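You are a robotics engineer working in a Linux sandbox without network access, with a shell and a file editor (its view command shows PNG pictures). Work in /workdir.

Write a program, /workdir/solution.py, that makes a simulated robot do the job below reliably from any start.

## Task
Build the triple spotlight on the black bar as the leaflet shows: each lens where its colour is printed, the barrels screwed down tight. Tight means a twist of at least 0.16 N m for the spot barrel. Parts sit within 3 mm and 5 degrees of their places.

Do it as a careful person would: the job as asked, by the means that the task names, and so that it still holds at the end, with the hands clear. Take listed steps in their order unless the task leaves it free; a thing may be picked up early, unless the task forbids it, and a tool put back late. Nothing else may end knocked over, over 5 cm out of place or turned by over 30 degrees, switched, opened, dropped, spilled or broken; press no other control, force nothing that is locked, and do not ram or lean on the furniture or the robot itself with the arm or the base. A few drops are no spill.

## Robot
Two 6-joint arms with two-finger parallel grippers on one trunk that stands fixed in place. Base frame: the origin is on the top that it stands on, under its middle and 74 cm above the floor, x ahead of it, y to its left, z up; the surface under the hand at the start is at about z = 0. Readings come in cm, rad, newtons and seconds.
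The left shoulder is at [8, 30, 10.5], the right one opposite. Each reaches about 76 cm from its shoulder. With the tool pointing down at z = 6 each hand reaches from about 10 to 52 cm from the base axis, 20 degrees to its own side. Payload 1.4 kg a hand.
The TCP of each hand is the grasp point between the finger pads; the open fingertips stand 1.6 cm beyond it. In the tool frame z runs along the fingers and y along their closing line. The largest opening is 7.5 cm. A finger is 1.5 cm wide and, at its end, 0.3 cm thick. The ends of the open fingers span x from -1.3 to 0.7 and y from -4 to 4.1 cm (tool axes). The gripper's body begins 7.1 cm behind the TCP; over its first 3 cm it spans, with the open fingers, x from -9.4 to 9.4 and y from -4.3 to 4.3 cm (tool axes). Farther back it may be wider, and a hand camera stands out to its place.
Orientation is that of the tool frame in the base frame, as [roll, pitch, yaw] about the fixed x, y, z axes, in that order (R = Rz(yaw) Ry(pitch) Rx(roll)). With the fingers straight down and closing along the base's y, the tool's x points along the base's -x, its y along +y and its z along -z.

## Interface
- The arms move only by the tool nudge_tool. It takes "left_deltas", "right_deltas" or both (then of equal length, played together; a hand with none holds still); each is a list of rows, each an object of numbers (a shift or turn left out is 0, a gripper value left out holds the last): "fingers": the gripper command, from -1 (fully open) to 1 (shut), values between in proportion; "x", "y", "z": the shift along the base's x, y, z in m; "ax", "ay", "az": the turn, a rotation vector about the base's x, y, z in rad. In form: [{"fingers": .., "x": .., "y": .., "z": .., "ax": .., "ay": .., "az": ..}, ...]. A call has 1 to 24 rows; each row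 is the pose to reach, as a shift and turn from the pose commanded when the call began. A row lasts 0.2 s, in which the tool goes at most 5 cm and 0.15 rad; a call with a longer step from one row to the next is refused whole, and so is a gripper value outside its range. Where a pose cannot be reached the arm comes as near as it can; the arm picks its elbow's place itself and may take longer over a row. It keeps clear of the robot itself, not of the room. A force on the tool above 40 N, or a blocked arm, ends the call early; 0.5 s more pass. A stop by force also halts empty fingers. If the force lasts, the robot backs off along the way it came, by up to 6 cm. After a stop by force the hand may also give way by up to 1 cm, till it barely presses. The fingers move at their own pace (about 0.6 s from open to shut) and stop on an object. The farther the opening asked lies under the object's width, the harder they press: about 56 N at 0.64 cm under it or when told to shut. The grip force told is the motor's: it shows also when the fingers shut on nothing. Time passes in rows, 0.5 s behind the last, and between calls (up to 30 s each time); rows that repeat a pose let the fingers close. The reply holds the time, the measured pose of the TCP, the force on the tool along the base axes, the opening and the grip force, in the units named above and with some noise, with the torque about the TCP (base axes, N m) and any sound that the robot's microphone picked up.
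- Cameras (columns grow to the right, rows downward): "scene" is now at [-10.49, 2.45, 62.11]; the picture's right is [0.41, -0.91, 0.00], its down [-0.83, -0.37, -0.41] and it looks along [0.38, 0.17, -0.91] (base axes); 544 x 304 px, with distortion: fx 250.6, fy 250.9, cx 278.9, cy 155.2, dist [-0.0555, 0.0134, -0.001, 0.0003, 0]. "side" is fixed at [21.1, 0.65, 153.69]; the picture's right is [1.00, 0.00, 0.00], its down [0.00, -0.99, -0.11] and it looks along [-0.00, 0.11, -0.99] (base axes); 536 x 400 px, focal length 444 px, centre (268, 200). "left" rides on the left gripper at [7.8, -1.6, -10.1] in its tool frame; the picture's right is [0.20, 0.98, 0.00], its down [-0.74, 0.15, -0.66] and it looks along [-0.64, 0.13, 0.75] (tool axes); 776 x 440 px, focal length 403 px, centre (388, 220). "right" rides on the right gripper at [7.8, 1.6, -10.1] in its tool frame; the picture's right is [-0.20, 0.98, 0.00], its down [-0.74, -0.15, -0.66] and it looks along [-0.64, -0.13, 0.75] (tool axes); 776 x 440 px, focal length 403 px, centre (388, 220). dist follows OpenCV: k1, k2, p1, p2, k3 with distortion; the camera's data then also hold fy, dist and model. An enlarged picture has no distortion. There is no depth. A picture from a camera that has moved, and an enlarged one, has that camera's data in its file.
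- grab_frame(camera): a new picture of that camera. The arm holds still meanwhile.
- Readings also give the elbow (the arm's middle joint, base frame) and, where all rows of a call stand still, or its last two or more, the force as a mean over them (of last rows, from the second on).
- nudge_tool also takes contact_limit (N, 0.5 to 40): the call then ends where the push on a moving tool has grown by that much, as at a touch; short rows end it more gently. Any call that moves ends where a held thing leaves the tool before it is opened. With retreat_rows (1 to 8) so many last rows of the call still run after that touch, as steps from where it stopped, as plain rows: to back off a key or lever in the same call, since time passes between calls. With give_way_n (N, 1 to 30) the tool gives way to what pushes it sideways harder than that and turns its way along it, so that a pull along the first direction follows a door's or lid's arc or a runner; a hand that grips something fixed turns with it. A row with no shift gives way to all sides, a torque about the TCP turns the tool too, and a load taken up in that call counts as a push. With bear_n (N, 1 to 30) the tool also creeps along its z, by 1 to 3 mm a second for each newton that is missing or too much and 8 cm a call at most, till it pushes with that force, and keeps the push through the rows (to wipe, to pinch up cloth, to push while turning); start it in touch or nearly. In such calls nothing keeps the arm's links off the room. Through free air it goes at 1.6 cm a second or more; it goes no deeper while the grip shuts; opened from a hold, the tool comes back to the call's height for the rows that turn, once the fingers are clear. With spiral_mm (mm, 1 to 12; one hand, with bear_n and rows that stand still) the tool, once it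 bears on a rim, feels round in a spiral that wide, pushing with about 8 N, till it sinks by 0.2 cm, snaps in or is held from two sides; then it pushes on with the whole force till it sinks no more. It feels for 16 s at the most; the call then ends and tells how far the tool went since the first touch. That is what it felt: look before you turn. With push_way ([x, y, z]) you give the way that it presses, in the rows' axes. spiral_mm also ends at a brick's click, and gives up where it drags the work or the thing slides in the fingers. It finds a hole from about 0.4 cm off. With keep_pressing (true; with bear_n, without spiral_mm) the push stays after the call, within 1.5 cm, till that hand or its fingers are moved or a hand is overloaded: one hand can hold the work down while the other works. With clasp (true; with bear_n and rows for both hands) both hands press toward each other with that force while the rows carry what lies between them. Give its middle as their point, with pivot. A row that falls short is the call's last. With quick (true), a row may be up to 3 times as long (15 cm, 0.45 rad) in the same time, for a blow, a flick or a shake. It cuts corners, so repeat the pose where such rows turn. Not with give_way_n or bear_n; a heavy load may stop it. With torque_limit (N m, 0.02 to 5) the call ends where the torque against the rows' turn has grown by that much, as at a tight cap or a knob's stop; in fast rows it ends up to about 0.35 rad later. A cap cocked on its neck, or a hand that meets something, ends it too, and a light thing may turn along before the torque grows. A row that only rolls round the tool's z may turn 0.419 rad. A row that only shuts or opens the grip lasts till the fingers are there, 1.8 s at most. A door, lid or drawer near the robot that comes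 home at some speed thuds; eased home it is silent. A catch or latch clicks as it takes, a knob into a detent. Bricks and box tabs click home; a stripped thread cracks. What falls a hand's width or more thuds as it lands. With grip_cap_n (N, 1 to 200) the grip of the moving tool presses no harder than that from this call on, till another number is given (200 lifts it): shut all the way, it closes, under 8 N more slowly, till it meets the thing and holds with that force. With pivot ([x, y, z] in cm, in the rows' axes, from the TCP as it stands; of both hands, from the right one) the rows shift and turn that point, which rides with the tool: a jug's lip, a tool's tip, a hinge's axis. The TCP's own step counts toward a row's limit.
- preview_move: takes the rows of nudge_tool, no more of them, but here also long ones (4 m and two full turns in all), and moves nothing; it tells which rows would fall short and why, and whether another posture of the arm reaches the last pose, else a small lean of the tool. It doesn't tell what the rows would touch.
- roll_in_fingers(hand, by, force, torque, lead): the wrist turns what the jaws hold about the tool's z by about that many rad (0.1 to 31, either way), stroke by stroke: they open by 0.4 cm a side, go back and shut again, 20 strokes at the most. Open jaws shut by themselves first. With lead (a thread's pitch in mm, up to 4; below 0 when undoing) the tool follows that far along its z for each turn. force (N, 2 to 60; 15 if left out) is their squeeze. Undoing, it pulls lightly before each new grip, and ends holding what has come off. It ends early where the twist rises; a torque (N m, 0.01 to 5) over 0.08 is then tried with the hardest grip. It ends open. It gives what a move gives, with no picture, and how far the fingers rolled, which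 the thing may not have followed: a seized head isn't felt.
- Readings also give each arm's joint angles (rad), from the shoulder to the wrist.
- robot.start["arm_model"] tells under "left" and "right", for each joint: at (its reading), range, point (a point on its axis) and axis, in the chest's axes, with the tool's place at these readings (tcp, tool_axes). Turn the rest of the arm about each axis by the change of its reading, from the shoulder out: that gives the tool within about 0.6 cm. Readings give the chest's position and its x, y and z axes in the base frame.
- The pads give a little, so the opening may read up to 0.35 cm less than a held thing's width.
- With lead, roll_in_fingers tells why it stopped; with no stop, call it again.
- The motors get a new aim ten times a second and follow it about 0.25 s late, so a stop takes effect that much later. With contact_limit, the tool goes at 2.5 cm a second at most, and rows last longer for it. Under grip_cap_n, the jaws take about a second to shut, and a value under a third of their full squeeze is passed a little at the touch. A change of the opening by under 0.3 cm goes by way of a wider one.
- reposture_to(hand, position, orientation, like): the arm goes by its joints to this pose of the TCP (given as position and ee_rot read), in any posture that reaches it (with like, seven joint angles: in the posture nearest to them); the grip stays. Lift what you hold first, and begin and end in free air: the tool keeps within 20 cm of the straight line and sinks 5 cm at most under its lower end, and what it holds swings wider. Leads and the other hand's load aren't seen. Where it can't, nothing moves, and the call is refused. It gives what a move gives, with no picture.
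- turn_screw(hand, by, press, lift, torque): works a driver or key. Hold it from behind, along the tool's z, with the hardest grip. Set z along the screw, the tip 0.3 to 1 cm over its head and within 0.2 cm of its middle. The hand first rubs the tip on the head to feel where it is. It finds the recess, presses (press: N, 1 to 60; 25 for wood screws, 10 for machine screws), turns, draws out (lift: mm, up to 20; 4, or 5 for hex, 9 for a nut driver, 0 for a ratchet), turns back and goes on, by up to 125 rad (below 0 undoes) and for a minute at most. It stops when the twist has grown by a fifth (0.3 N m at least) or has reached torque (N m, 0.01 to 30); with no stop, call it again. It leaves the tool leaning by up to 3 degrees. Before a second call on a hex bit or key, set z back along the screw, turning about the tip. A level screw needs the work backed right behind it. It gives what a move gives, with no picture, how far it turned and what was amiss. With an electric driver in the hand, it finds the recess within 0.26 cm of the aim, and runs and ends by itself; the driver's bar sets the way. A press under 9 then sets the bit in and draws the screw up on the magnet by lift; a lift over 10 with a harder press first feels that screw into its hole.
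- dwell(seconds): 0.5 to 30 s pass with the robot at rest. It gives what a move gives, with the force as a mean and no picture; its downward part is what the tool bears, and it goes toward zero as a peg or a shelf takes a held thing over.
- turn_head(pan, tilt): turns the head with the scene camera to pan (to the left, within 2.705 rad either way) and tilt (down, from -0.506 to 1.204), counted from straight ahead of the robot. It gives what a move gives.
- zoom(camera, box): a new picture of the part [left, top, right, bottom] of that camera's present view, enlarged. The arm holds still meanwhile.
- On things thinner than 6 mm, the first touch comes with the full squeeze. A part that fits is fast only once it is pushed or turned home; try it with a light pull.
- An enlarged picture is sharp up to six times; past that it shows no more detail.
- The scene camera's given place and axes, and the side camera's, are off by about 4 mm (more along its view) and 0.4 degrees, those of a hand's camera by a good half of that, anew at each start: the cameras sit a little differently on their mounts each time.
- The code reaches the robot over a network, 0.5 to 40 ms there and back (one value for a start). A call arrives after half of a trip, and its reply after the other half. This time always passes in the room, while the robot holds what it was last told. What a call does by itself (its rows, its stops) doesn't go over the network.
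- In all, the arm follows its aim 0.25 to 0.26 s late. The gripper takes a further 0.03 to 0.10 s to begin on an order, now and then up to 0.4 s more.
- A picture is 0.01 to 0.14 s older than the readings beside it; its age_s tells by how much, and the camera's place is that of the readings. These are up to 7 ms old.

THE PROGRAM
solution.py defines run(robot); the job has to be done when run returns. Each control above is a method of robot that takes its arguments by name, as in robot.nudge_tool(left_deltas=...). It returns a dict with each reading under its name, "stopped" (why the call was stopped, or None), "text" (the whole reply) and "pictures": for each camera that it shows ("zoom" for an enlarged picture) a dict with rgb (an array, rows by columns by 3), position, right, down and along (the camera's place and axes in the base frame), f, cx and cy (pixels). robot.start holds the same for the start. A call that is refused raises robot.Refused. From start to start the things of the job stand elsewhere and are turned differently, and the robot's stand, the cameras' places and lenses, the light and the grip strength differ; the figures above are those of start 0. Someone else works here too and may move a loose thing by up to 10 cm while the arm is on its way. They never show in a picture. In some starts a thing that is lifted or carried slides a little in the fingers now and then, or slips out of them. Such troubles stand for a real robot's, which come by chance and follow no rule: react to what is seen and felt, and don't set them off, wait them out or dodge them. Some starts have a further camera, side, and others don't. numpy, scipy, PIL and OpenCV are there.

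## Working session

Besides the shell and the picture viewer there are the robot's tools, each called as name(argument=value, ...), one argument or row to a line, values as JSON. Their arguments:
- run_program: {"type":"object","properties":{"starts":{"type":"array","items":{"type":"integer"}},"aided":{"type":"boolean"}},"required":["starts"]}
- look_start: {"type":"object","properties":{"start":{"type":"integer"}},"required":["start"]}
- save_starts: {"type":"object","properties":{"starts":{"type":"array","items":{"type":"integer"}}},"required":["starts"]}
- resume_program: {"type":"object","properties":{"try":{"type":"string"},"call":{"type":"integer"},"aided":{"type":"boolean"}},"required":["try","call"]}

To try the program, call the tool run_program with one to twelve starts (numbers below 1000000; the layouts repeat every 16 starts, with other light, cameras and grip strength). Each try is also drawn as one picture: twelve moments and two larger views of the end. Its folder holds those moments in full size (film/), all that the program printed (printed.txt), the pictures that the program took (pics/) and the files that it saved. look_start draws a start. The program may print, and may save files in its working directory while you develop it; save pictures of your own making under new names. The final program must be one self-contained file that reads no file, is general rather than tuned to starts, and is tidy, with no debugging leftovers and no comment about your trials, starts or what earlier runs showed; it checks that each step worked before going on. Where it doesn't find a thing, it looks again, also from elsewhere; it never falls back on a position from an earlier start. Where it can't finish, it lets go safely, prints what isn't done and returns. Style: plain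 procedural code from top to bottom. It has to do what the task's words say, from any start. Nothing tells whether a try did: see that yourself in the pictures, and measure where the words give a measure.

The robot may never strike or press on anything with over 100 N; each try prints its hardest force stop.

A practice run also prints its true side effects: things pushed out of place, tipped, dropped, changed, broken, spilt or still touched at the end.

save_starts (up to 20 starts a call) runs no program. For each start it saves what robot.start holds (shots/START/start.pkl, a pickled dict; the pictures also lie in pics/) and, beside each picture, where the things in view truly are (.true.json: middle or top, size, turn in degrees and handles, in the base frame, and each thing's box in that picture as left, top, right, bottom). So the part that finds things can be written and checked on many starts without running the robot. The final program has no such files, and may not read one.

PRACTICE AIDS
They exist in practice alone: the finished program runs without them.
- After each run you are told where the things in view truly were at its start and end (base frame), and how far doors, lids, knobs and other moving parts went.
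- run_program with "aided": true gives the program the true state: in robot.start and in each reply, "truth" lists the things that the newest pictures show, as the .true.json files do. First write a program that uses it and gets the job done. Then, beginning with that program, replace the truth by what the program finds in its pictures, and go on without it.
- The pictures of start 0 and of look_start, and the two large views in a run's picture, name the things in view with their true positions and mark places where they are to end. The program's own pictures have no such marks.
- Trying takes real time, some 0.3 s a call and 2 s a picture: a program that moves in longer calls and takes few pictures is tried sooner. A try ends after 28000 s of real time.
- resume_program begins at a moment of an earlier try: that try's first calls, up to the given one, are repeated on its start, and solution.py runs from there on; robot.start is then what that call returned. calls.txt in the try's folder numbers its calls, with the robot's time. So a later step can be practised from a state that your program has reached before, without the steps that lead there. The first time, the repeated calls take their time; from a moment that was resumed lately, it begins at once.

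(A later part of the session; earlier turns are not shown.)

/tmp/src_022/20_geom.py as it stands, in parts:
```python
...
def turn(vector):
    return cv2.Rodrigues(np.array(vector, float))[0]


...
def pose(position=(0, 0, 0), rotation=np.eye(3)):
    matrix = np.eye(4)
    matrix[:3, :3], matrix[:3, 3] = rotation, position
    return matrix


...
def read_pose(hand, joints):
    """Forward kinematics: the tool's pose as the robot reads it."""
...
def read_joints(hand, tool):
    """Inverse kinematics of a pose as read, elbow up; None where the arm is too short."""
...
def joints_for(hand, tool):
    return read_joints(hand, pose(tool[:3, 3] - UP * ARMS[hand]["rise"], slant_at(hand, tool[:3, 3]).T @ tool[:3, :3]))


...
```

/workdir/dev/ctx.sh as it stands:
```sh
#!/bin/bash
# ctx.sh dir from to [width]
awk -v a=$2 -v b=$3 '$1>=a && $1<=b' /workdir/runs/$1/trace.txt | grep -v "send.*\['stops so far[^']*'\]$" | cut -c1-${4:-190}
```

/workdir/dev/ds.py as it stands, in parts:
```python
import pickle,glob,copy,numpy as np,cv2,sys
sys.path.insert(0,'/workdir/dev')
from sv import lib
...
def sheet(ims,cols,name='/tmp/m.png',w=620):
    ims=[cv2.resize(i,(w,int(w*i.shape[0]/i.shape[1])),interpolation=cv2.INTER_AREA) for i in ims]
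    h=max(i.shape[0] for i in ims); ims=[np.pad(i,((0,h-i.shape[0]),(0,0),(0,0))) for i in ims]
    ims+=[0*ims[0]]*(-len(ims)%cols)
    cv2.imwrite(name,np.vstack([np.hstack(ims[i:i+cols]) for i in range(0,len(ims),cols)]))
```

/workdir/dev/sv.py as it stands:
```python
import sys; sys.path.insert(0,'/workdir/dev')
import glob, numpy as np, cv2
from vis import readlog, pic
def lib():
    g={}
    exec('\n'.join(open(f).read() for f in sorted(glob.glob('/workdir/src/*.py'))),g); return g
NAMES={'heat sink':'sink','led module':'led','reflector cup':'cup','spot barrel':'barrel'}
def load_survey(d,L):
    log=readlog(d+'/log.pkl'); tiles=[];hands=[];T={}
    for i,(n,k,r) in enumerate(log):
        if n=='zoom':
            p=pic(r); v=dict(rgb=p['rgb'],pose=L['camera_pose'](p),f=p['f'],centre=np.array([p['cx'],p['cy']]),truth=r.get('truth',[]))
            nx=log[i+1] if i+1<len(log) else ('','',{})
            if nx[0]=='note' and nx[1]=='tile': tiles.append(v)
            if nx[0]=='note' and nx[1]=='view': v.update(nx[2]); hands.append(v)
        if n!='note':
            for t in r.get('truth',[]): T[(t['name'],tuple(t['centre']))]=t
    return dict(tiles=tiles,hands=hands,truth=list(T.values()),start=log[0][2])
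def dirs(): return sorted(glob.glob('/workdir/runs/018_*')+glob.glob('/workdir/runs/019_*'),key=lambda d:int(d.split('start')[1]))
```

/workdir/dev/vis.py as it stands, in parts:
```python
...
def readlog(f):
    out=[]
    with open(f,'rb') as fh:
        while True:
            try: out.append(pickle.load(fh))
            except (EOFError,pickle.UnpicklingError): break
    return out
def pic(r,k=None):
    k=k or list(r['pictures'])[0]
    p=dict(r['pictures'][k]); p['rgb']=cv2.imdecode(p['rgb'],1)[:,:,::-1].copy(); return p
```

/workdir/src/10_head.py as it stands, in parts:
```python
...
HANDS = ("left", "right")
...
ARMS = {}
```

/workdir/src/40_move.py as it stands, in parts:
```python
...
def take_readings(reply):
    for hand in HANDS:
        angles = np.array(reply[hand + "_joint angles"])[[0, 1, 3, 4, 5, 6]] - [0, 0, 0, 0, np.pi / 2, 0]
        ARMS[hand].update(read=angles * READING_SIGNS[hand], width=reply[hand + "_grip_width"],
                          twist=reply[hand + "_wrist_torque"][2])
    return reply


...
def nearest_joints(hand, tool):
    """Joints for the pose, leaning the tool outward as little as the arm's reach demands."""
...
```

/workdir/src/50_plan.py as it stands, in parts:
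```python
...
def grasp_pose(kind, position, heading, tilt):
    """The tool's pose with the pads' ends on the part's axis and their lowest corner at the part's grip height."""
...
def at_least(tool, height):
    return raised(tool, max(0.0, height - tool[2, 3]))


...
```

```bash
cd /workdir; dev/ctx.sh 024_start75 247 470 200 | grep -v "survey\|withdraw"; python3 - <<'E'
import sys; sys.path.insert(0,'/workdir/dev')
from vis import *
import cv2,numpy as np
log=[e for e in readlog('/workdir/runs/024_start75/log.pkl') if e[0]!='note']
ims=[]
for i in range(248,400):
    n,k,r=log[i]
    if n=='zoom' and k['camera']!='scene':
        im=pic(r)['rgb'][:,:,::-1].copy(); cv2.putText(im,str(i),(3,30),0,1,(0,255,255),2); ims.append(im)
from ds import sheet
sheet(ims[:9],3,w=520)
E
```

```text
 247   inspect [bar 0.83,sink 0.88,bar 0.89,sink 0.88] [ 0.5 -0.1  0.3  1.5 -0.3  1.1] bias [-0.6 -6.6  1.6 -3. ]
 247  approach left ('sink', None) at [-4.1 22. ] seat 1 spot None cost 3.2 tilt -0.35 head 3.93->9.29  t=424 real=676
 250   send left {} F [0.3, -0.2, 1.1] M [-0.09, -0.04, -0.05]  ["left hand out of reach, approached as far as the arm can: row 6 (row 6: the arm would meet the robot's body; short by 0.7 cm and 0.035
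 252   sight_part False [sink 0.00,sink 0.00] change [0. 0. 0. 0. 0. 0.] bias [ 1.5 -1.1  1.  -1.5]
 252   !! approach a sink is no longer where it was []
 253   send left {} F [0.2, -0.5, 0.6] M [-0.09, -0.05, 0.03]  ['left hand out of reach, approached as far as the arm can: row 1 (row 1: joint 4 at its end (1 is at the shoulder); short by 0.5 cm and 
 281  approach left ('sink', None) at [-4.1 22.1] seat 1 spot None cost 3.2 tilt -0.35 head 3.93->9.29  t=451 real=740
 285   sight_part False [sink 0.00,sink 0.00] change [0. 0. 0. 0. 0. 0.] bias [ 1.5 -1.1  1.  -1.5]
 285   !! approach a sink is no longer where it was []
 314  approach left ('sink', None) at [-4.1 22. ] seat 1 spot None cost 3.2 tilt -0.35 head 3.93->9.29  t=482 real=795
 316   send left {} F [1.0, -0.3, 1.1] M [0.06, -0.07, -0.04]  ["left hand out of reach, approached as far as the arm can: row 5 (row 5: the arm would meet the robot's body; short by 0.6 cm and 0.035 
 318   sight_part False [sink 0.00,sink 0.00] change [-0.  0.  0.  0.  0.  0.] bias [ 1.5 -1.1  1.  -1.5]
 318   !! approach a sink is no longer where it was []
 347  approach left ('sink', None) at [-4.2 21.9] seat 1 spot None cost 2.9 tilt -0.35 head 3.93->9.29  t=516 real=849
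 349   send left {} F [0.6, 0.3, 0.9] M [0.0, -0.02, -0.01]  ["left hand out of reach, approached as far as the arm can: row 6 (row 6: the arm would meet the robot's body; short by 1.9 cm and 0.122 ra
 351   sight_part False [sink 0.00,sink 0.00] change [ 0.  0.  0.  0.  0. -0.] bias [ 1.5 -1.1  1.  -1.5]
 351   !! approach a sink is no longer where it was []
 352   send left {} F [0.4, -0.7, -0.6] M [-0.04, -0.03, 0.02]  ['left hand out of reach, approached as far as the arm can: row 1 (row 1: joint 4 at its end (1 is at the shoulder); short by 0.5 cm and
 380  approach left ('sink', None) at [-4.1 22.2] seat 1 spot None cost 3.4 tilt -0.35 head 3.93->9.29  t=551 real=904
 382   send left {} F [0.1, -0.7, 1.1] M [-0.05, -0.02, -0.07]  ["left hand out of reach, approached as far as the arm can: row 6 (row 6: the arm would meet the robot's body; short by 1.8 cm and 0.105
 384   sight_part False [sink 0.00,sink 0.00] change [-0.  0.  0.  0.  0. -0.] bias [ 1.5 -1.1  1.  -1.5]
 384   !! approach a sink is no longer where it was []
 385   send left {} F [0.1, -0.4, 1.4] M [-0.05, -0.04, 0.0]  ['left hand out of reach, approached as far as the arm can: row 1 (row 1: joint 4 at its end (1 is at the shoulder); short by 0.8 cm and 0
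 413  approach left ('sink', None) at [-4.1 22.1] seat 1 spot None cost 3.3 tilt -0.35 head 3.93->9.29  t=586 real=956
 415   send left {} F [1.8, -0.9, 1.3] M [0.01, 0.03, -0.07]  ["left hand out of reach, approached as far as the arm can: row 6 (row 6: the arm would meet the robot's body; short by 1.7 cm and 0.105 r
 417   sight_part False [sink 0.00,sink 0.00] change [-0.  0.  0.  0.  0. -0.] bias [ 1.5 -1.1  1.  -1.5]
 417   !! approach a sink is no longer where it was []
 418   send left {} F [-0.4, -1.3, 1.4] M [-0.03, -0.08, -0.03]  ['left hand out of reach, approached as far as the arm can: row 1 (row 1: joint 4 at its end (1 is at the shoulder); short by 0.8 cm an
 446  approach left ('sink', None) at [-4.3 21.9] seat 1 spot None cost 2.9 tilt -0.35 head 3.93->9.29  t=621 real=1006
 448   send left {} F [1.2, -0.8, 1.4] M [0.03, 0.0, -0.03]  ["left hand out of reach, approached as far as the arm can: row 6 (row 6: the arm would meet the robot's body; short by 2.0 cm and 0.105 ra
 450   sight_part False [sink 0.00,sink 0.00] change [-0.  0.  0.  0.  0. -0.] bias [ 1.5 -1.1  1.  -1.5]
 450   !! approach a sink is no longer where it was []
 461  end t=662 real=1037
```

View /tmp/m.png

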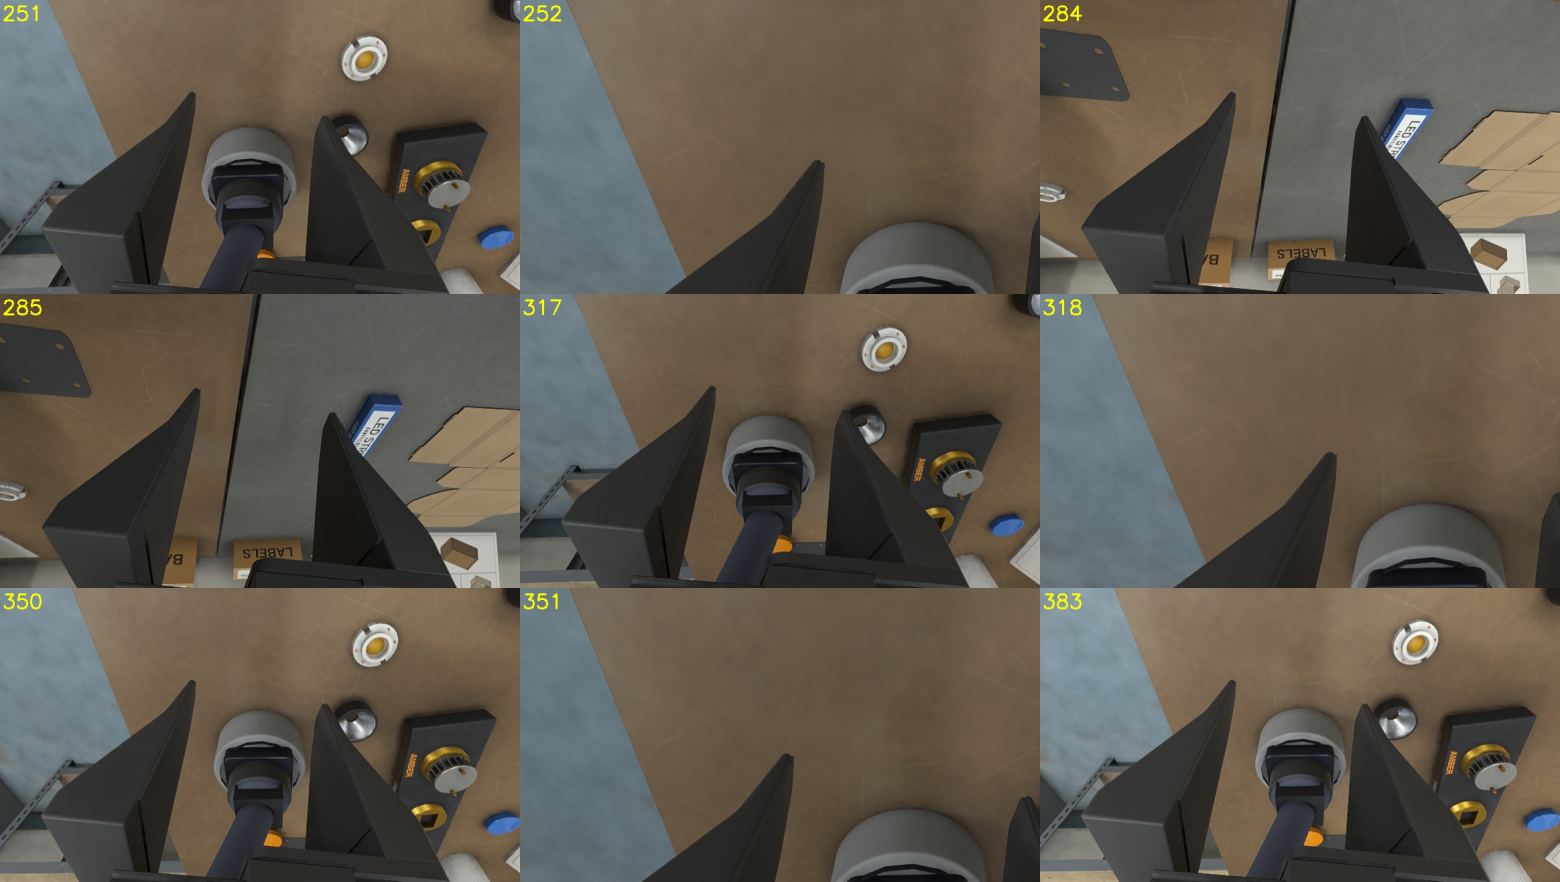

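```bash
cd /workdir/dev; cat t9.py; cat /tmp/r24.log; cat > /tmp/a.py <<'E'
import sys; sys.path.insert(0,'/workdir/dev')
from ds import *
from vis import readlog
L=lib(); np.set_printoptions(precision=2,suppress=True,linewidth=200)
log=[e for e in readlog('/workdir/runs/024_start75/log.pkl') if e[0]!='note']
class R: start=log[0][2]
L['set_up_arms'](R); globals().update(L)
ARMS['left'].update(slant=np.radians([1.5,-1.1,1]),rise=-.15)
g=grasp_pose('sink',np.array([-4.1,22.1,0]),3.93,-0.35)
for d in (0,3,6,9): 
    t=g@pose((0,0,-d)); print(d,t[:3,3],joints_for('left',t), nearest_joints('left',t))
t=at_least(t,14.5); print(joints_for('left',t), nearest_joints('left',t))
for i in range(247,253):
    take_readings(log[i][2]); print(i,log[i][0],ARMS['left']['read'],log[i][2]['left_position'])
E
python3 /tmp/a.py; dev/ctx.sh 022_start59 0 300 2>/dev/null| grep "approach left"; grep "approach left ('sink" ../runs/022_start59/trace.txt ../runs/02[01]*/trace.txt | grep "\[-4\."
```

```text
from sv import *
import pickle,time
L=lib(); globals().update(L); np.set_printoptions(precision=1,suppress=True,linewidth=200)
for h,y in(('left',30),('right',-30)): ARMS[h]=dict(shoulder=np.array([6,y,10.5]),slant=np.zeros(3),rise=0.,held=None,mishaps=[])
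D=pickle.load(open('/tmp/surveys.pkl','rb'))
def carton_gap(S,pts):
    g=99
    for t in S['truth']:
        if 'carton' in t['name']:
            q=np.abs(carry(inverse(upright(t['centre'],np.radians(t['yaw']))),pts))-np.array(t['size'])/2; g=min(g,q.max(1).min())
    return g
for s in [int(a) for a in sys.argv[1:]] or D:
    S=D[s]; t0=time.time()
    w=dict(loose=[],stacks=[[],[],[]],setbacks=0,overhang=overhang_map(S['tiles']),colours=['amber','white','blue'])
    for t in S['truth']:
        P=upright([*t['centre'][:2],0],np.radians(t.get('yaw',0)))
        if t['name']=='ceiling bar': w['bar']=P
        elif (t['name'] in NAMES or t['name'].endswith('lens')) and t['centre'][:2]!=[43.8,-28.0]: w['loose'].append(dict(kind=NAMES.get(t['name'],'lens'),colour=t['name'].split()[0] if t['name'].endswith('lens') else None,pose=P,relays=0))
    line=''
    try:
      for kind in PARTS:
        line+=' |%s'%kind[:3]
        while any(kind not in st for st in w['stacks']):
            m=choose_move(w,[t for t in w['loose'] if t['kind']==kind]); th=m['thing']
            cg=carton_gap(S,carry(grasp_of(m),hand_points(open_width(kind))))
            line+=' %s%s%.1f%s%s'%(m['hand'][0],'' if m['spot'] is None else '>',m['cost'],'/%g'%m['tilt'] if abs(m['tilt'])>.25 else '',' CARTON%.1f'%cg if cg<1.5 else '')
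            if m['spot'] is None:
                w['stacks'][m['seat']].append(kind); w['loose']=[t for t in w['loose'] if t is not th]
                if kind=='barrel': line+='[%d]'%len(plan_strokes(w,m['seat'])[2])
            else: th['pose']=upright(m['spot'],yaw_of(th['pose'])+m['end_heading']-m['heading']); th['relays']+=1
    except Setback as e: line+=' FAIL %s %s'%(e,[t['pose'][:2,3] for t in w['loose'] if t['kind']==kind])
    print(s,'%.0fs'%(time.time()-t0),line,flush=True)
Looking again, as a led was lost from sight.
Looking again, as the left hand is held up short of its place.
Looking again, as a sighting does not fit the left arm's readings.
Looking again, as the left hand is held up short of its place.
Looking again, as a barrel would not go onto its thread.
Looking again, as a barrel does not show in the fingers.
Looking again, as the left hand is held up short of its place.
Looking again, as a barrel is no longer where it was.
Looking again, as no barrel is to be seen.
Looking again, as no barrel is to be seen.
Looking again, as a barrel is no longer where it was.
Looking again, as a barrel is no longer where it was.
Looking again, as a barrel is no longer where it was.
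Looking again, as a barrel is no longer where it was.
Looking again, as a barrel is no longer where it was.
Not done: barrel at seat 3, tightening at seat 3
runs/024_start71 calls 1485 of 1486 box mismatches 0 views 357 cpu 257
0 [-4.35 21.85  3.02] [-2.41  0.09  2.26  1.17  0.04 -0.03] [-2.41  0.09  2.26  1.17  0.04 -0.03]
3 [-5.08 21.12  5.83] [-2.41  0.07  2.15  1.29  0.04 -0.03] [-2.41  0.07  2.15  1.29  0.04 -0.03]
6 [-5.8  20.39  8.65] [-2.41  0.07  2.03  1.41  0.04 -0.03] [-2.41  0.07  2.03  1.41  0.04 -0.03]
9 [-6.53 19.66 11.47] [-2.41  0.08  1.9   1.53  0.04 -0.03] [-2.4   0.04  1.93  1.5   0.04 -0.02]
[-2.41  0.07  1.8   1.65  0.04 -0.03] [-2.39 -0.15  1.9   1.5   0.05 -0.02]
../runs/022_start59/trace.txt:  68  approach left ('sink', None) at [-4.  21.7] seat 2 spot None cost 0.3 tilt 0 head 4.71->10.08  t=82 real=125Traceback (most recent call last):
  File "/tmp/a.py", line 14, in <module>
    take_readings(log[i][2]); print(i,log[i][0],ARMS['left']['read'],log[i][2]['left_position'])
    ~~~~~~~~~~~~~^^^^^^^^^^^
  File "<string>", line 658, in take_readings
KeyError: 'left_joint angles'
```

```bash
cd /workdir/dev; cat >> /tmp/a.py <<'E'
E
sed -i 's/^for i in range(247,253):/for i in list(range(247,258))+list(range(281,287)):\n  if log[i][0]=="nudge_tool" and "left_deltas" in log[i][1]:/; s/^    take_readings(log\[i\]\[2\]); print(i,log\[i\]\[0\],ARMS\[.left.\]\[.read.\],log\[i\]\[2\]\[.left_position.\])/    take_readings(log[i][2]); print(i,len(log[i][1]["left_deltas"]),ARMS["left"]["read"],log[i][2]["left_position"],log[i][2]["left_joint angles"],[l for l in log[i][2]["text"].split("\\n") if "reach" in l])/' /tmp/a.py; python3 /tmp/a.py | tail -12
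```

```text
3 [-5.08 21.12  5.83] [-2.41  0.07  2.15  1.29  0.04 -0.03] [-2.41  0.07  2.15  1.29  0.04 -0.03]
6 [-5.8  20.39  8.65] [-2.41  0.07  2.03  1.41  0.04 -0.03] [-2.41  0.07  2.03  1.41  0.04 -0.03]
9 [-6.53 19.66 11.47] [-2.41  0.08  1.9   1.53  0.04 -0.03] [-2.4   0.04  1.93  1.5   0.04 -0.02]
[-2.41  0.07  1.8   1.65  0.04 -0.03] [-2.39 -0.15  1.9   1.5   0.05 -0.02]
249 24 [-1.21 -0.13  1.86  1.5   0.02  0.02] [11.85, 13.72, 15.21] [1.208, -0.133, 0.0, 1.859, 1.497, 1.546, -0.017] []
250 16 [-1.81 -0.14  1.89  1.5   0.04  0.02] [1.51, 14.02, 14.84] [1.81, -0.136, 0.0, 1.885, 1.501, 1.532, -0.017] ["left hand out of reach, approached as far as the arm can: row 6 (row 6: the arm would meet the robot's body; short by 0.7 cm and 0.035 rad)"]
253 2 [-1.8  -0.14  1.89  1.51  0.05  0.02] [1.48, 14.21, 14.87] [1.805, -0.136, 0.0, 1.885, 1.51, 1.522, -0.019] ['left hand out of reach, approached as far as the arm can: row 1 (row 1: joint 4 at its end (1 is at the shoulder); short by 0.5 cm and 0.0 rad)']
254 3 [-1.8  -0.17  1.9   1.51  0.07  0.03] [1.23, 14.75, 14.96] [1.803, -0.166, 0.0, 1.904, 1.508, 1.496, -0.028] []
257 24 [ 0.56 -0.11  1.77  1.5   0.04  0.07] [22.39, 39.88, 16.5] [-0.564, -0.108, 0.0, 1.775, 1.499, 1.529, -0.066] []
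282 24 [ 1.09 -0.09  1.73  1.51  0.03  0.06] [15.48, 47.5, 17.04] [-1.087, -0.086, 0.0, 1.73, 1.51, 1.539, -0.059] ['left hand out of reach, approached as far as the arm can: row 2 (row 2: joint 4 at its end (1 is at the shoulder); short by 0.6 cm and 0.017 rad)']
283 16 [ 1.86 -0.19  1.98  1.32  0.23  1.9 ] [-1.24, 53.5, 12.66] [-1.861, -0.194, 0.0, 1.976, 1.318, 1.34, -1.899] []
286 2 [ 1.87 -0.21  1.98  1.32  0.25  1.91] [-1.11, 53.57, 13.16] [-1.868, -0.215, 0.0, 1.976, 1.316, 1.321, -1.909] []
```

```bash
cd /workdir; grep -c "out of reach" runs/024*/trace.txt; grep -h -A1 "out of reach" runs/024_start{64,66,68,70,71,72,73,74,76,77,78}/trace.txt | sed 's/F \[.*hand out of reach, approached as far as the arm can//' | cut -c1-170 | head -70
```

```text
runs/024_start64/trace.txt:0
runs/024_start66/trace.txt:0
runs/024_start68/trace.txt:1
runs/024_start70/trace.txt:0
runs/024_start71/trace.txt:13
runs/024_start72/trace.txt:3
runs/024_start73/trace.txt:0
runs/024_start74/trace.txt:2
runs/024_start75/trace.txt:10
runs/024_start76/trace.txt:1
runs/024_start77/trace.txt:0
runs/024_start78/trace.txt:13
  78   send left {} : row 6 (row 6: joint 4 at its end (1 is at the shoulder); short by 0.9 cm and 0.0 rad)']
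  83   sight_part True [sink 0.71,sink 0.72] change [-1.4 -5.7  0.   0.  -0.  -0.7] bias [ -1.1   2.5   0.  -10.1]
--
 141   send left {} : row 3 (row 3: joint 4 at its end (1 is at the shoulder); short by 2.2 cm and 0.035 rad)']
 143   sight_part True [led 0.96,led 0.96] change [ 4.2 -4.2  0.  -0.  -0.  -0.4] bias [-1.6  5.5  2.3 -3.4]
--
 144   send left {} : row 3 (row 3: joint 4 at its end (1 is at the shoulder); short by 2.8 cm and 0.07 rad)']
 146   sight_part True [led 0.90,led 0.90] change [-0.4  0.5  0.   0.   0.  -0.1] bias [-1.7  5.4  2.3 -3. ]
--
 222   send left {} : row 1 (row 1: joint 4 at its end (1 is at the shoulder); short by 0.7 cm and 0.035 rad)']
 223   send left {} : row 1 (row 1: joint 4 at its end (1 is at the shoulder); short by 1.2 cm and 0.105 rad)']
 223   !! mount the left hand is held up short of its place []
--
 225   send left {} : row 1 (row 1: joint 4 at its end (1 is at the shoulder); short by 0.8 cm and 0.052 rad)']
 229  survey 
--
 613   send left {} : row 2 (row 2: joint 4 at its end (1 is at the shoulder); short by 0.5 cm and 0.035 rad)']
 614   send left {} : row 1 (row 1: joint 4 at its end (1 is at the shoulder); short by 0.4 cm and 0.035 rad)']
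 614   !! mount the left hand is held up short of its place []
--
 616   send left {} : row 1 (row 1: joint 4 at its end (1 is at the shoulder); short by 0.5 cm and 0.052 rad)']
 620  survey 
--
 645   send left {} : row 1 (row 1: joint 4 at its end (1 is at the shoulder); short by 1.0 cm and 0.0 rad)']
 649   sink_by 0.70 went 0.74 F [0.4, -0.9, 1.0]
--
 983   send left {} : row 4 (row 4: joint 4 at its end (1 is at the shoulder); short by 0.7 cm and 0.035 rad)']
 983   !! mount the left hand is held up short of its place []
--
 988   send left {} : row 3 (row 3: joint 4 at its end (1 is at the shoulder); short by 2.9 cm and 0.035 rad)']
 988  survey 
--
1013   send left {} : row 3 (row 3: joint 4 at its end (1 is at the shoulder); short by 1.8 cm and 0.017 rad)']
1017   sink_by 0.70 went 0.69 F [1.7, -1.6, 0.6]
--
1310   send right {} : row 3 (row 3: joint 4 at its end (1 is at the shoulder); short by 0.7 cm and 0.052 rad)']
1319  survey [bar 0.78] ['blue', 'white', 'amber'] [373.7 -12.   -0.    0.    0.   75.3] [] {('barrel', None): 1} [5, 5, 4]
--
 107   send left {} : row 10 (row 10: joint 4 at its end (1 is at the shoulder); short by 0.5 cm and 0.052 rad)']
 111   sight_part True [sink 0.83,sink 0.83] change [ 7.3 -4.   0.   0.   0.   3.2] bias [ 0.1 -0.9  0.  -4. ]
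--
 603   send right {} : row 2 (row 2: joint 4 at its end (1 is at the shoulder); short by 0.9 cm and 0.0 rad)']
 605   sight_part True [barrel 0.91,barrel 0.91] change [ 0.   0.   0.   0.  -0.  -0.2] bias [-0.  -2.5 -1.7  0.9]
--
 702   send right {} : row 21 (row 21: joint 4 at its end (1 is at the shoulder); short by 1.0 cm and 0.0 rad)']
 704   sight_part True [barrel 0.92,barrel 0.92] change [ 0.5  0.4  0.  -0.   0.  -0.1] bias [ 0.7 -2.6 -1.6  1.5]
--
 240   send left {} : row 4 (row 4: the arm would meet the robot's body; short by 0.9 cm and 0.017 rad)"]
 241   send left {} : row 1 (row 1: the arm would meet the robot's body; short by 0.7 cm and 0.052 rad)"]
 241   !! pick_up the left hand is held up short of its place []
--
 556   send left {} : row 18 (row 18: joint 4 at its end (1 is at the shoulder); short by 1.3 cm and 0.0 rad)']
 559   sight_part True [barrel 0.89,barrel 0.89] change [ 5.4  3.   0.   0.  -0.  -0.2] bias [ 0.   2.8  5.6 -1.5]
--
 106   send left {} : row 5 (row 5: joint 4 at its end (1 is at the shoulder); short by 1.3 cm and 0.017 rad)']
 110   sight_part True [sink 0.84,sink 0.84] change [-1.2  7.9  0.  -0.   0.  -6.5] bias [-3.6  5.2  0.  -3.3]
--
 159   send right {} : row 2 (row 2: joint 4 at its end (1 is at the shoulder); short by 1.8 cm and 0.052 rad)']
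 159   !! pick_up the right hand is held up short of its place []
--
 163   send right {} : row 1 (row 1: joint 4 at its end (1 is at the shoulder); short by 1.0 cm and 0.07 rad)']
 165  survey 
--
 346   send left {} : row 3 (row 3: joint 4 at its end (1 is at the shoulder); short by 1.2 cm and 0.0 rad)']
 350   sight_part True [led 0.93,led 0.93] change [ 1.5 -0.3  0.  -0.   0.  -0.2] bias [-2.8  5.2  4.7 -6.3]
--
 468   send right {} : row 2 (row 2: joint 4 at its end (1 is at the shoulder); short by 1.3 cm and 0.052 rad)']
 468   !! pick_up the right hand is held up short of its place []
--
 472   send right {} : row 1 (row 1: joint 4 at its end (1 is at the shoulder); short by 0.9 cm and 0.052 rad)']
```

```bash
cd /workdir/dev; grep -c "out of reach" ../runs/022*/trace.txt | tr '\n' ' '; cat > j1.py <<'E'
import sys; sys.path.insert(0,'/workdir/dev')
from ds import *
from vis import readlog
L=lib(); np.set_printoptions(precision=3,suppress=True,linewidth=200)
log=[e for e in readlog('/workdir/runs/%s/log.pkl'%sys.argv[1]) if e[0]!='note']
class R: start=log[0][2]
L['set_up_arms'](R); globals().update(L)
a,b=int(sys.argv[2]),int(sys.argv[3])
cmd={h:read_pose(h,ARMS[h]['read']) for h in HANDS}
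for i,(n,k,r) in enumerate(log[:b+1]):
    if n!='nudge_tool': continue
    h='left' if 'left_deltas' in k else 'right'; take_readings(r)
    rows=[pose(cmd[h][:3,3]+100*np.array([q['x'],q['y'],q['z']]),turn([q['ax'],q['ay'],q['az']])@cmd[h][:3,:3]) for q in k[h+'_deltas']]
    s=[l[55:] for l in r['text'].split('\n') if 'reach' in l]
    if i>=a:
        J=[read_joints(h,t) for t in rows]
        print(i,h,len(rows),'j4 rows',np.array([j[3] if j is not None else np.nan for j in J])[:12],'\n     last',J[-1],'read',ARMS[h]['read'],s,r['stopped'])
    cmd[h]=rows[-1]
    if s or r['stopped'] or 'bear_n' in k: cmd[h]=read_pose(h,ARMS[h]['read'])
E
python3 j1.py 024_start71 136 150; dev=1; ./ctx.sh 024_start71 130 150
```

```text
../runs/022_start49/trace.txt:2 ../runs/022_start50/trace.txt:0 ../runs/022_start51/trace.txt:1 ../runs/022_start52/trace.txt:3 ../runs/022_start53/trace.txt:1 ../runs/022_start54/trace.txt:11 ../runs/022_start57/trace.txt:1 ../runs/022_start58/trace.txt:35 ../runs/022_start59/trace.txt:0 ../runs/022_start61/trace.txt:0 ../runs/022_start62/trace.txt:0 ../runs/022_start63/trace.txt:4 136 left 2 j4 rows [1.179 1.179] 
     last [-0.844  0.797  0.989  1.179  0.229 -1.68 ] read [-0.843  0.819  0.991  1.176  0.225 -1.679] [] None
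137 left 3 j4 rows [1.179 1.179 1.179] 
     last [-0.844  0.797  0.989  1.179  0.229 -1.68 ] read [-0.843  0.817  0.991  1.176  0.225 -1.679] [] None
138 left 4 j4 rows [1.234 1.267 1.267 1.267] 
     last [-0.837  0.817  0.903  1.267  0.247 -1.667] read [-0.841  0.812  0.948  1.225  0.227 -1.677] [] None
140 left 24 j4 rows [1.358 1.469 1.548 1.585 1.487 1.454 1.424 1.396 1.368 1.341 1.314 1.288] 
     last [-0.038  0.49   1.028  1.523  0.068 -0.41 ] read [-0.04   0.466  1.054  1.431  0.091 -0.449] [] None
141 left 10 j4 rows [1.543 1.562 1.582 1.6   1.614 1.632 1.562 1.474 1.474 1.474] 
     last [ 0.21   0.668  0.863  1.474  0.004 -0.007] read [ 0.117  0.489  1.021  1.428  0.051 -0.185] ['n: row 3 (row 3: joint 4 at its end (1 is at the shoulder); short by 2.2 cm and 0.035 rad)'] None
144 left 13 j4 rows [1.43  1.43  1.49  1.502 1.513 1.525 1.536 1.548 1.548 1.456 1.366 1.366] 
     last [ 0.533  0.611  1.071  1.366 -0.024 -0.081] read [ 0.134  0.497  1.016  1.426  0.051 -0.157] ['n: row 3 (row 3: joint 4 at its end (1 is at the shoulder); short by 2.8 cm and 0.07 rad)'] None
147 left 21 j4 rows [1.391 1.356 1.323 1.292 1.264 1.237 1.212 1.188 1.167 1.147 1.131 1.131] 
     last [ 0.557  0.674  1.334  1.081  0.007 -0.046] read [ 0.571  0.7    1.279  1.208 -0.043 -0.04 ] [] None
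148 left 12 j4 rows [1.035 0.986 0.986 0.982 0.975 0.968 0.961 0.954 0.946 0.939 0.939 0.939] 
     last [ 0.533  0.61   1.4    0.939  0.014 -0.072] read [ 0.545  0.634  1.337  1.082 -0.031 -0.063] [] None
150 left 11 j4 rows [0.912 0.912 0.91  0.903 0.897 0.889 0.882 0.875 0.868 0.868 0.868] 
     last [ 0.56   0.631  1.436  0.868  0.028 -0.048] read [ 0.571  0.656  1.365  1.014 -0.026 -0.042] [] None
 130   sink_by 0.53 went 0.51 F [4.2, -5.6, -0.1]
 131   measure [sink 0.91,bar 1.00] rel [ 0.6  0.4  3.6  0.5 -0.3  0.3] inhand [ 0.1 -0.1 -0.1 -0.1 -0.2  0. ] bar [0.1 0.2] bias [ -0.5   7.    2.5 -11.5]
 132   sink_by 0.76 went 0.24 F [4.4, -4.2, 1.5]
 133   measure [sink 0.95,bar 1.00] rel [ 0.7  0.2  1.1 -0.2 -0.1  0.2] inhand [ 0.2 -0.1 -0.2 -0.2 -0.3 -0. ] bar [-0.3  0.2] bias [ -0.5   6.8   2.5 -11.4]
 134   sink_by 0.51 went 0.04 F [5.2, -4.0, 2.7]
 135   measure [sink 0.92,bar 1.00] rel [ 0.3 -0.6  1.  -0.7  0.1  0.2] inhand [ 0.1 -0.1 -0.1 -0.3 -0.1 -0.1] bar [0.1 0. ] bias [ -0.5   6.7   2.5 -11.2]
 139   inspect [bar 0.78,sink 0.84,bar 0.97,sink 0.83] [ 0.1 -0.6  0.1 -1.   1.1  0. ] bias [ -0.4   6.4   2.4 -10.8]
 139  approach left ('led', None) at [46.4 38.9] seat 2 spot None cost 0.0 tilt 0 head 0.26->5.76  t=205 real=334
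 141   send left {} F [-5.1, -0.5, -3.1] M [-0.02, -0.33, 0.01]  ['left hand out of reach, approached as far as the arm can: row 3 (row 3: joint 4 at its end (1 is at the shoulder); short by
 143   sight_part True [led 0.96,led 0.96] change [ 4.2 -4.2  0.  -0.  -0.  -0.4] bias [-1.6  5.5  2.3 -3.4]
 143  approach False
 143  approach left ('led', None) at [40.4 50.6] seat 2 spot None cost 0.0 tilt 0 head 0.65->5.76  t=213 real=345
 144   send left {} F [-4.5, -1.2, -2.5] M [-0.01, -0.31, 0.04]  ['left hand out of reach, approached as far as the arm can: row 3 (row 3: joint 4 at its end (1 is at the shoulder); short by
 146   sight_part True [led 0.90,led 0.90] change [-0.4  0.5  0.   0.   0.  -0.1] bias [-1.7  5.4  2.3 -3. ]
 146  approach True
 146  pick_up 
 149   sight_part True [led 0.95,led 0.95] change [-8.9  8.  -0.  -0.  -0.  -0.2] bias [-1.2  6.   2.4 -1.2]
```

```bash
cd /workdir/dev; cat > /tmp/a.py <<'E'
import sys,glob; sys.path.insert(0,'/workdir/dev')
import numpy as np
from vis import readlog
np.set_printoptions(precision=3,suppress=True,linewidth=200)
for d in sorted(glob.glob('/workdir/runs/024*')):
    log=[e for e in readlog(d+'/log.pkl') if e[0]!='note']
    s=log[0][2]
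    for h in ('left','right'):
        J=np.array([r[h+'_joint angles'] for n,k,r in log if n=='nudge_tool' and h+'_deltas' in k])
        F=np.array([r[h+'_force'] for n,k,r in log if n=='nudge_tool' and h+'_deltas' in k])
        print(d[-2:],h,np.array(s['arm_model'][h]['range'])[4],'j4 top',np.sort(J[:,4])[-3:],'F',np.median(np.linalg.norm(F,axis=1)).round(1))
E
python3 /tmp/a.py; cat /tmp/r24.log | grep runs
```

```text
64 left [-1.536  1.536] j4 top [1.517 1.524 1.524] F 2.6
64 right [-1.536  1.536] j4 top [1.513 1.515 1.525] F 3.0
66 left [-1.536  1.536] j4 top [1.511 1.511 1.513] F 4.3
66 right [-1.536  1.536] j4 top [1.513 1.513 1.52 ] F 3.4
68 left [-1.536  1.536] j4 top [1.506 1.515 1.517] F 2.9
68 right [-1.536  1.536] j4 top [1.51  1.51  1.511] F 3.1
70 left [-1.536  1.536] j4 top [1.511 1.513 1.518] F 2.8
70 right [-1.536  1.536] j4 top [1.504 1.504 1.508] F 2.8
71 left [-1.536  1.536] j4 top [1.506 1.515 1.52 ] F 2.8
71 right [-1.536  1.536] j4 top [1.517 1.518 1.52 ] F 3.0
72 left [-1.536  1.536] j4 top [1.52  1.522 1.529] F 3.2
72 right [-1.536  1.536] j4 top [1.522 1.522 1.527] F 3.1
73 left [-1.536  1.536] j4 top [1.508 1.508 1.508] F 2.8
73 right [-1.536  1.536] j4 top [1.515 1.518 1.52 ] F 2.9
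74 left [-1.536  1.536] j4 top [1.508 1.508 1.51 ] F 3.2
74 right [-1.536  1.536] j4 top [1.51  1.511 1.518] F 3.0
75 left [-1.536  1.536] j4 top [1.518 1.52  1.52 ] F 2.4
75 right [-1.536  1.536] j4 top [1.511 1.515 1.515] F 2.0
76 left [-1.536  1.536] j4 top [1.51  1.51  1.511] F 2.7
76 right [-1.536  1.536] j4 top [1.503 1.506 1.515] F 3.8
77 left [-1.536  1.536] j4 top [1.503 1.503 1.511] F 3.3
77 right [-1.536  1.536] j4 top [1.511 1.513 1.518] F 2.8
78 left [-1.536  1.536] j4 top [1.515 1.515 1.515] F 3.0
78 right [-1.536  1.536] j4 top [1.508 1.51  1.51 ] F 2.7
runs/024_start71 calls 1485 of 1486 box mismatches 0 views 357 cpu 257
runs/024_start75 calls 461 of 462 box mismatches 0 views 71 cpu 87
```

```bash
cd /workdir/dev; cat > j2.py <<'E'
import sys; sys.path.insert(0,'/workdir/dev')
from ds import *
from vis import readlog
L=lib(); np.set_printoptions(precision=3,suppress=True,linewidth=200,sign=' ',floatmode='fixed')
log=[e for e in readlog('/workdir/runs/%s/log.pkl'%sys.argv[1]) if e[0]!='note']
class R: start=log[0][2]
L['set_up_arms'](R); globals().update(L)
a,b=int(sys.argv[2]),int(sys.argv[3])
cmd={h:read_pose(h,ARMS[h]['read']) for h in HANDS}
for i,(n,k,r) in enumerate(log[:b+1]):
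    if n!='nudge_tool': continue
    h='left' if 'left_deltas' in k else 'right'; take_readings(r)
    rows=[pose(cmd[h][:3,3]+100*np.array([q['x'],q['y'],q['z']]),turn([q['ax'],q['ay'],q['az']])@cmd[h][:3,:3]) for q in k[h+'_deltas']]
    s=[l[55:] for l in r['text'].split('\n') if 'reach' in l]
    if i>=a and h==sys.argv[4]:
        J=[read_joints(h,t) for t in rows]
        print(i,'%2d'%len(rows),'cmd-read',J[-1]-ARMS[h]['read'],'read',ARMS[h]['read'],'max j4 %.3f'%max(j[3] for j in J),r[h+'_wrist_torque'],'SHORT' if s else '','bear' if 'bear_n' in k else '',r['stopped'] or '')
    cmd[h]=rows[-1]
    if s or r['stopped'] or 'bear_n' in k: cmd[h]=read_pose(h,ARMS[h]['read'])
E
python3 j2.py 024_start71 0 142 left
```

```text
7  7 cmd-read [ 0.009 -0.011  0.014  0.023 -0.022  0.017] read [-0.000 -0.033  1.669  1.496  0.004 -0.003] max j4 1.519 [-0.03, -0.1, 0.04]   
11  2 cmd-read [ 0.003  0.010 -0.004  0.004 -0.004  0.004] read [-0.003 -0.031  1.670  1.492  0.004 -0.005] max j4 1.496 [-0.03, -0.02, -0.03]   
12  3 cmd-read [ 0.006 -0.012  0.016  0.019 -0.018  0.014] read [-0.000 -0.033  1.670  1.496  0.002 -0.003] max j4 1.515 [-0.09, -0.05, -0.02]   
15 16 cmd-read [ 0.007 -0.012  0.009  0.020 -0.004 -0.015] read [ 1.045 -0.143  1.784  1.499 -0.016  0.024] max j4 1.519 [0.02, -0.05, -0.01]   
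40 15 cmd-read [-0.004  0.017  0.013 -0.023  0.016 -0.014] read [ 0.260 -0.063  1.918  1.292  0.011 -0.278] max j4 1.521 [0.03, 0.09, -0.01]   
43 13 cmd-read [ 0.007  0.019  0.014 -0.023  0.020  0.012] read [ 0.293 -0.093  2.192  0.960  0.002 -0.239] max j4 1.175 [0.04, 0.07, 0.05]   
45 11 cmd-read [ 0.010  0.017  0.016 -0.025  0.019  0.020] read [ 0.274 -0.103  2.299  0.829 -0.021 -0.257] max j4 0.859 [0.04, 0.06, 0.05]   
47 11 cmd-read [ 0.010  0.020  0.013 -0.023  0.024  0.018] read [ 0.278 -0.096  2.286  0.845 -0.021 -0.246] max j4 0.924 [0.01, 0.06, 0.06]   
49  3 cmd-read [ 0.007  0.017  0.013 -0.021  0.017  0.015] read [ 0.281 -0.093  2.286  0.843 -0.014 -0.243] max j4 0.822 [0.12, 0.1, 0.06]   
50  6 cmd-read [ 0.010 -0.023 -0.022  0.021  0.022  0.019] read [ 0.281 -0.127  2.210  0.955 -0.014 -0.244] max j4 0.976 [0.04, 0.0, 0.0]   
51 23 cmd-read [ 0.006 -0.038  0.017 -0.023  0.010 -0.003] read [-0.565  0.602  1.148  1.297 -0.005 -0.033] max j4 1.527 [0.05, 0.07, 0.0]   
53 12 cmd-read [ 0.009 -0.039  0.020 -0.025  0.022  0.016] read [-0.602  0.630  1.164  1.244 -0.012 -0.000] max j4 1.320 [0.07, 0.04, 0.05]   
55 11 cmd-read [ 0.009  0.015  0.008 -0.014  0.017  0.012] read [-0.607  0.625  1.203  1.206 -0.000  0.009] max j4 1.293 [0.04, 0.02, 0.06]   
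57 11 cmd-read [ 0.008  0.026  0.009 -0.015  0.016  0.013] read [-0.609  0.628  1.187  1.220 -0.007 -0.003] max j4 1.306 [0.03, 0.01, 0.04]   
59 11 cmd-read [ 0.004  0.023  0.012 -0.017  0.018  0.014] read [-0.607  0.641  1.187  1.218 -0.009 -0.003] max j4 1.301 [0.05, 0.04, 0.05]   
61 11 cmd-read [ 0.007  0.020  0.012 -0.017  0.017  0.015] read [-0.614  0.641  1.196  1.211 -0.010 -0.002] max j4 1.294 [0.05, 0.01, 0.04]   
63  5 cmd-read [ 0.006  0.020  0.028 -0.032  0.017  0.013] read [-0.613  0.642  1.215  1.190 -0.010 -0.000] max j4 1.185 [0.08, 0.04, 0.14]   
65  6 cmd-read [ 0.006  0.038  0.043 -0.054  0.014  0.013] read [-0.613  0.628  1.239  1.169 -0.007 -0.000] max j4 1.149 [0.11, 0.15, 0.22]   
67  6 cmd-read [ 0.006  0.054  0.058 -0.074  0.012  0.015] read [-0.613  0.616  1.262  1.147 -0.005 -0.002] max j4 1.107 [0.15, 0.13, 0.23]   
69  2 cmd-read [-0.000  0.009 -0.003  0.000  0.001  0.003] read [-0.613  0.611  1.258  1.155 -0.007 -0.003] max j4 1.155 [0.01, -0.04, 0.05]   
70  4 cmd-read [-0.002 -0.017  0.005  0.000 -0.001  0.014] read [-0.611  0.637  1.250  1.155 -0.005 -0.014] max j4 1.155 [0.05, -0.02, 0.15]  bear stopped in row 4 (left hand): it sank and bears again, or is held from two sides; the commanded pose is now the measured one
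72  2 cmd-read [ 0.001 -0.000 -0.028  0.024  0.000  0.002] read [-0.611  0.635  1.251  1.161 -0.005 -0.016] max j4 1.185 [-0.02, -0.12, 0.13]   
73  3 cmd-read [-0.001 -0.000 -0.018  0.021  0.000  0.002] read [-0.609  0.635  1.241  1.164 -0.005 -0.016] max j4 1.185 [-0.03, -0.09, 0.03]   
74  4 cmd-read [ 0.007 -0.021 -0.030  0.033  0.016  0.010] read [-0.607  0.630  1.162  1.246 -0.003 -0.012] max j4 1.279 [-0.01, -0.08, 0.05]   
76 23 cmd-read [ 0.006 -0.017  0.006 -0.015  0.000  0.014] read [ 0.637 -0.195  1.990  1.257 -0.021  0.284] max j4 1.536 [-0.04, 0.02, 0.03]   
79 13 cmd-read [ 0.006  0.009  0.011 -0.011  0.023  0.015] read [ 0.663 -0.166  2.246  0.935 -0.035  0.312] max j4 1.156 [0.02, 0.09, 0.04]   
81 11 cmd-read [ 0.006  0.008  0.011 -0.013  0.017  0.012] read [ 0.682 -0.155  2.337  0.810 -0.021  0.335] max j4 0.853 [0.0, 0.05, 0.1]   
83 11 cmd-read [ 0.006  0.009  0.011 -0.014  0.019  0.009] read [ 0.691 -0.147  2.323  0.820 -0.021  0.347] max j4 0.909 [0.0, 0.08, 0.05]   
85  3 cmd-read [ 0.006  0.009  0.009 -0.011  0.017  0.010] read [ 0.691 -0.147  2.325  0.817 -0.019  0.346] max j4 0.806 [-0.03, 0.05, 0.04]   
86  6 cmd-read [ 0.006 -0.026 -0.023  0.027  0.017  0.011] read [ 0.691 -0.185  2.244  0.934 -0.017  0.346] max j4 0.961 [0.05, 0.0, 0.06]   
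87 24 cmd-read [-0.004  0.022 -0.035  0.034 -0.020  0.018] read [-0.276  0.166  1.443  1.386 -0.014  0.660] max j4 1.420 [-0.09, -0.06, 0.05]   
88 22 cmd-read [ 0.008 -0.040  0.003 -0.013  0.013 -0.007] read [-0.897  0.731  0.949  1.333 -0.010  0.885] max j4 1.530 [0.06, 0.02, -0.02]   
90 11 cmd-read [ 0.008 -0.032 -0.003 -0.009  0.019  0.013] read [-0.909  0.778  0.906  1.346 -0.000  0.871] max j4 1.444 [0.06, 0.03, 0.05]   
92 11 cmd-read [ 0.004 -0.036  0.014 -0.020  0.014  0.014] read [-0.909  0.780  0.932  1.319  0.004  0.867] max j4 1.404 [0.06, -0.03, 0.0]   
94 11 cmd-read [ 0.005 -0.042  0.008 -0.012  0.016  0.012] read [-0.911  0.780  0.958  1.300  0.002  0.871] max j4 1.392 [0.09, 0.0, 0.04]   
96 11 cmd-read [ 0.008 -0.041  0.005 -0.014  0.020  0.015] read [-0.915  0.771  0.967  1.297 -0.003  0.864] max j4 1.388 [0.07, -0.03, 0.04]   
98 11 cmd-read [ 0.004 -0.033  0.001 -0.010  0.013  0.010] read [-0.909  0.770  0.953  1.306  0.007  0.874] max j4 1.401 [0.05, -0.01, 0.04]   
100  6 cmd-read [ 0.004 -0.040  0.011 -0.015  0.008  0.010] read [-0.909  0.771  0.998  1.262  0.012  0.874] max j4 1.286 [0.06, 0.02, 0.08]   
102  4 cmd-read [ 0.004 -0.034  0.019 -0.024  0.008  0.010] read [-0.909  0.764  1.019  1.244  0.012  0.874] max j4 1.238 [0.06, 0.05, -0.01]   
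104  2 cmd-read [-0.001 -0.011 -0.012  0.010 -0.002 -0.001] read [-0.911  0.764  1.021  1.244  0.011  0.873] max j4 1.254 [-0.02, 0.01, -0.02]   
105  3 cmd-read [-0.001 -0.011 -0.012  0.008 -0.002 -0.001] read [-0.911  0.764  1.021  1.246  0.011  0.873] max j4 1.254 [0.0, 0.0, 0.0]   
106  4 cmd-read [ 0.003  0.015 -0.030  0.032  0.012  0.011] read [-0.909  0.761  0.951  1.314  0.014  0.874] max j4 1.346 [0.01, -0.07, 0.07]   
108 24 cmd-read [ 0.004 -0.020 -0.004  0.027 -0.021 -0.020] read [ 0.588  0.145  1.580  1.449 -0.134  0.866] max j4 1.537 [-0.04, -0.07, -0.03]   
109  6 cmd-read [ 0.002  0.015  0.006 -0.013 -0.019 -0.017] read [ 0.691  0.129  1.709  1.335 -0.146  0.864] max j4 1.478 [-0.06, 0.04, -0.07]   
112 14 cmd-read [ 0.008  0.021  0.007 -0.010  0.021  0.015] read [ 0.759  0.192  1.927  1.054 -0.194  0.929] max j4 1.266 [-0.03, 0.07, 0.03]   
114 11 cmd-read [ 0.005  0.015  0.014 -0.017  0.019  0.018] read [ 0.784  0.197  2.023  0.932 -0.174  0.949] max j4 0.967 [-0.02, 0.09, 0.03]   
116  3 cmd-read [ 0.005  0.010  0.007 -0.010  0.018  0.016] read [ 0.784  0.202  2.030  0.925 -0.173  0.951] max j4 0.915 [-0.03, 0.04, 0.05]   
117  6 cmd-read [ 0.007 -0.030 -0.028  0.035  0.017  0.018] read [ 0.782  0.171  1.969  1.023 -0.171  0.949] max j4 1.058 [0.12, -0.01, 0.04]   
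118 24 cmd-read [-0.002  0.023 -0.037  0.015  0.021 -0.041] read [-0.417  0.442  1.155  1.431  0.131 -0.960] max j4 1.513 [0.11, -0.02, -0.03]   
119 17 cmd-read [-0.007  0.012 -0.028  0.081 -0.012 -0.016] read [-0.838  0.958  0.639  1.361  0.227 -1.660] max j4 1.563 [-0.17, -0.1, -0.04]   
121 12 cmd-read [ 0.006 -0.038 -0.004  0.071  0.024  0.011] read [-0.855  0.915  0.721  1.391  0.189 -1.684] max j4 1.570 [-0.1, -0.13, 0.08]   
123 11 cmd-read [ 0.003 -0.033 -0.009 -0.006  0.020  0.010] read [-0.846  0.845  0.887  1.360  0.201 -1.684] max j4 1.408 [0.09, 0.01, 0.02]   
124 11 cmd-read [ 0.007 -0.031  0.014 -0.022  0.028  0.015] read [-0.853  0.848  0.857  1.302  0.192 -1.691] max j4 1.337 [0.09, 0.02, 0.01]   
126 11 cmd-read [ 0.007 -0.044  0.018 -0.025  0.024  0.012] read [-0.850  0.850  0.892  1.265  0.201 -1.684] max j4 1.344 [0.06, 0.03, 0.06]   
128 11 cmd-read [ 0.005 -0.047  0.009 -0.016  0.020  0.011] read [-0.843  0.840  0.916  1.243  0.218 -1.677] max j4 1.330 [0.11, 0.0, 0.07]   
130  4 cmd-read [ 0.005 -0.043  0.001 -0.014  0.018  0.013] read [-0.843  0.834  0.948  1.218  0.220 -1.679] max j4 1.219 [0.09, 0.0, 0.03]   
132  5 cmd-read [ 0.003 -0.034  0.003 -0.016  0.016  0.011] read [-0.841  0.824  0.979  1.189  0.222 -1.677] max j4 1.196 [0.11, 0.01, 0.06]   
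134  4 cmd-read [ 0.003 -0.030  0.013 -0.024  0.013  0.011] read [-0.841  0.819  0.991  1.176  0.225 -1.677] max j4 1.166 [0.14, 0.01, 0.04]   
136  2 cmd-read [-0.001 -0.022 -0.002  0.003  0.004 -0.001] read [-0.843  0.819  0.991  1.176  0.225 -1.679] max j4 1.179 [0.03, -0.02, 0.03]   
137  3 cmd-read [-0.001 -0.020 -0.002  0.003  0.004 -0.001] read [-0.843  0.817  0.991  1.176  0.225 -1.679] max j4 1.179 [-0.01, -0.01, 0.01]   
138  4 cmd-read [ 0.004  0.005 -0.045  0.042  0.020  0.010] read [-0.841  0.812  0.948  1.225  0.227 -1.677] max j4 1.267 [0.01, -0.08, 0.02]   
140 24 cmd-read [ 0.002  0.024 -0.026  0.092 -0.023  0.039] read [-0.040  0.466  1.054  1.431  0.091 -0.449] max j4 1.585 [-0.14, -0.22, 0.03]   
141 10 cmd-read [ 0.093  0.179 -0.158  0.046 -0.047  0.178] read [ 0.117  0.489  1.021  1.428  0.051 -0.185] max j4 1.632 [-0.02, -0.33, 0.01] SHORT  
```

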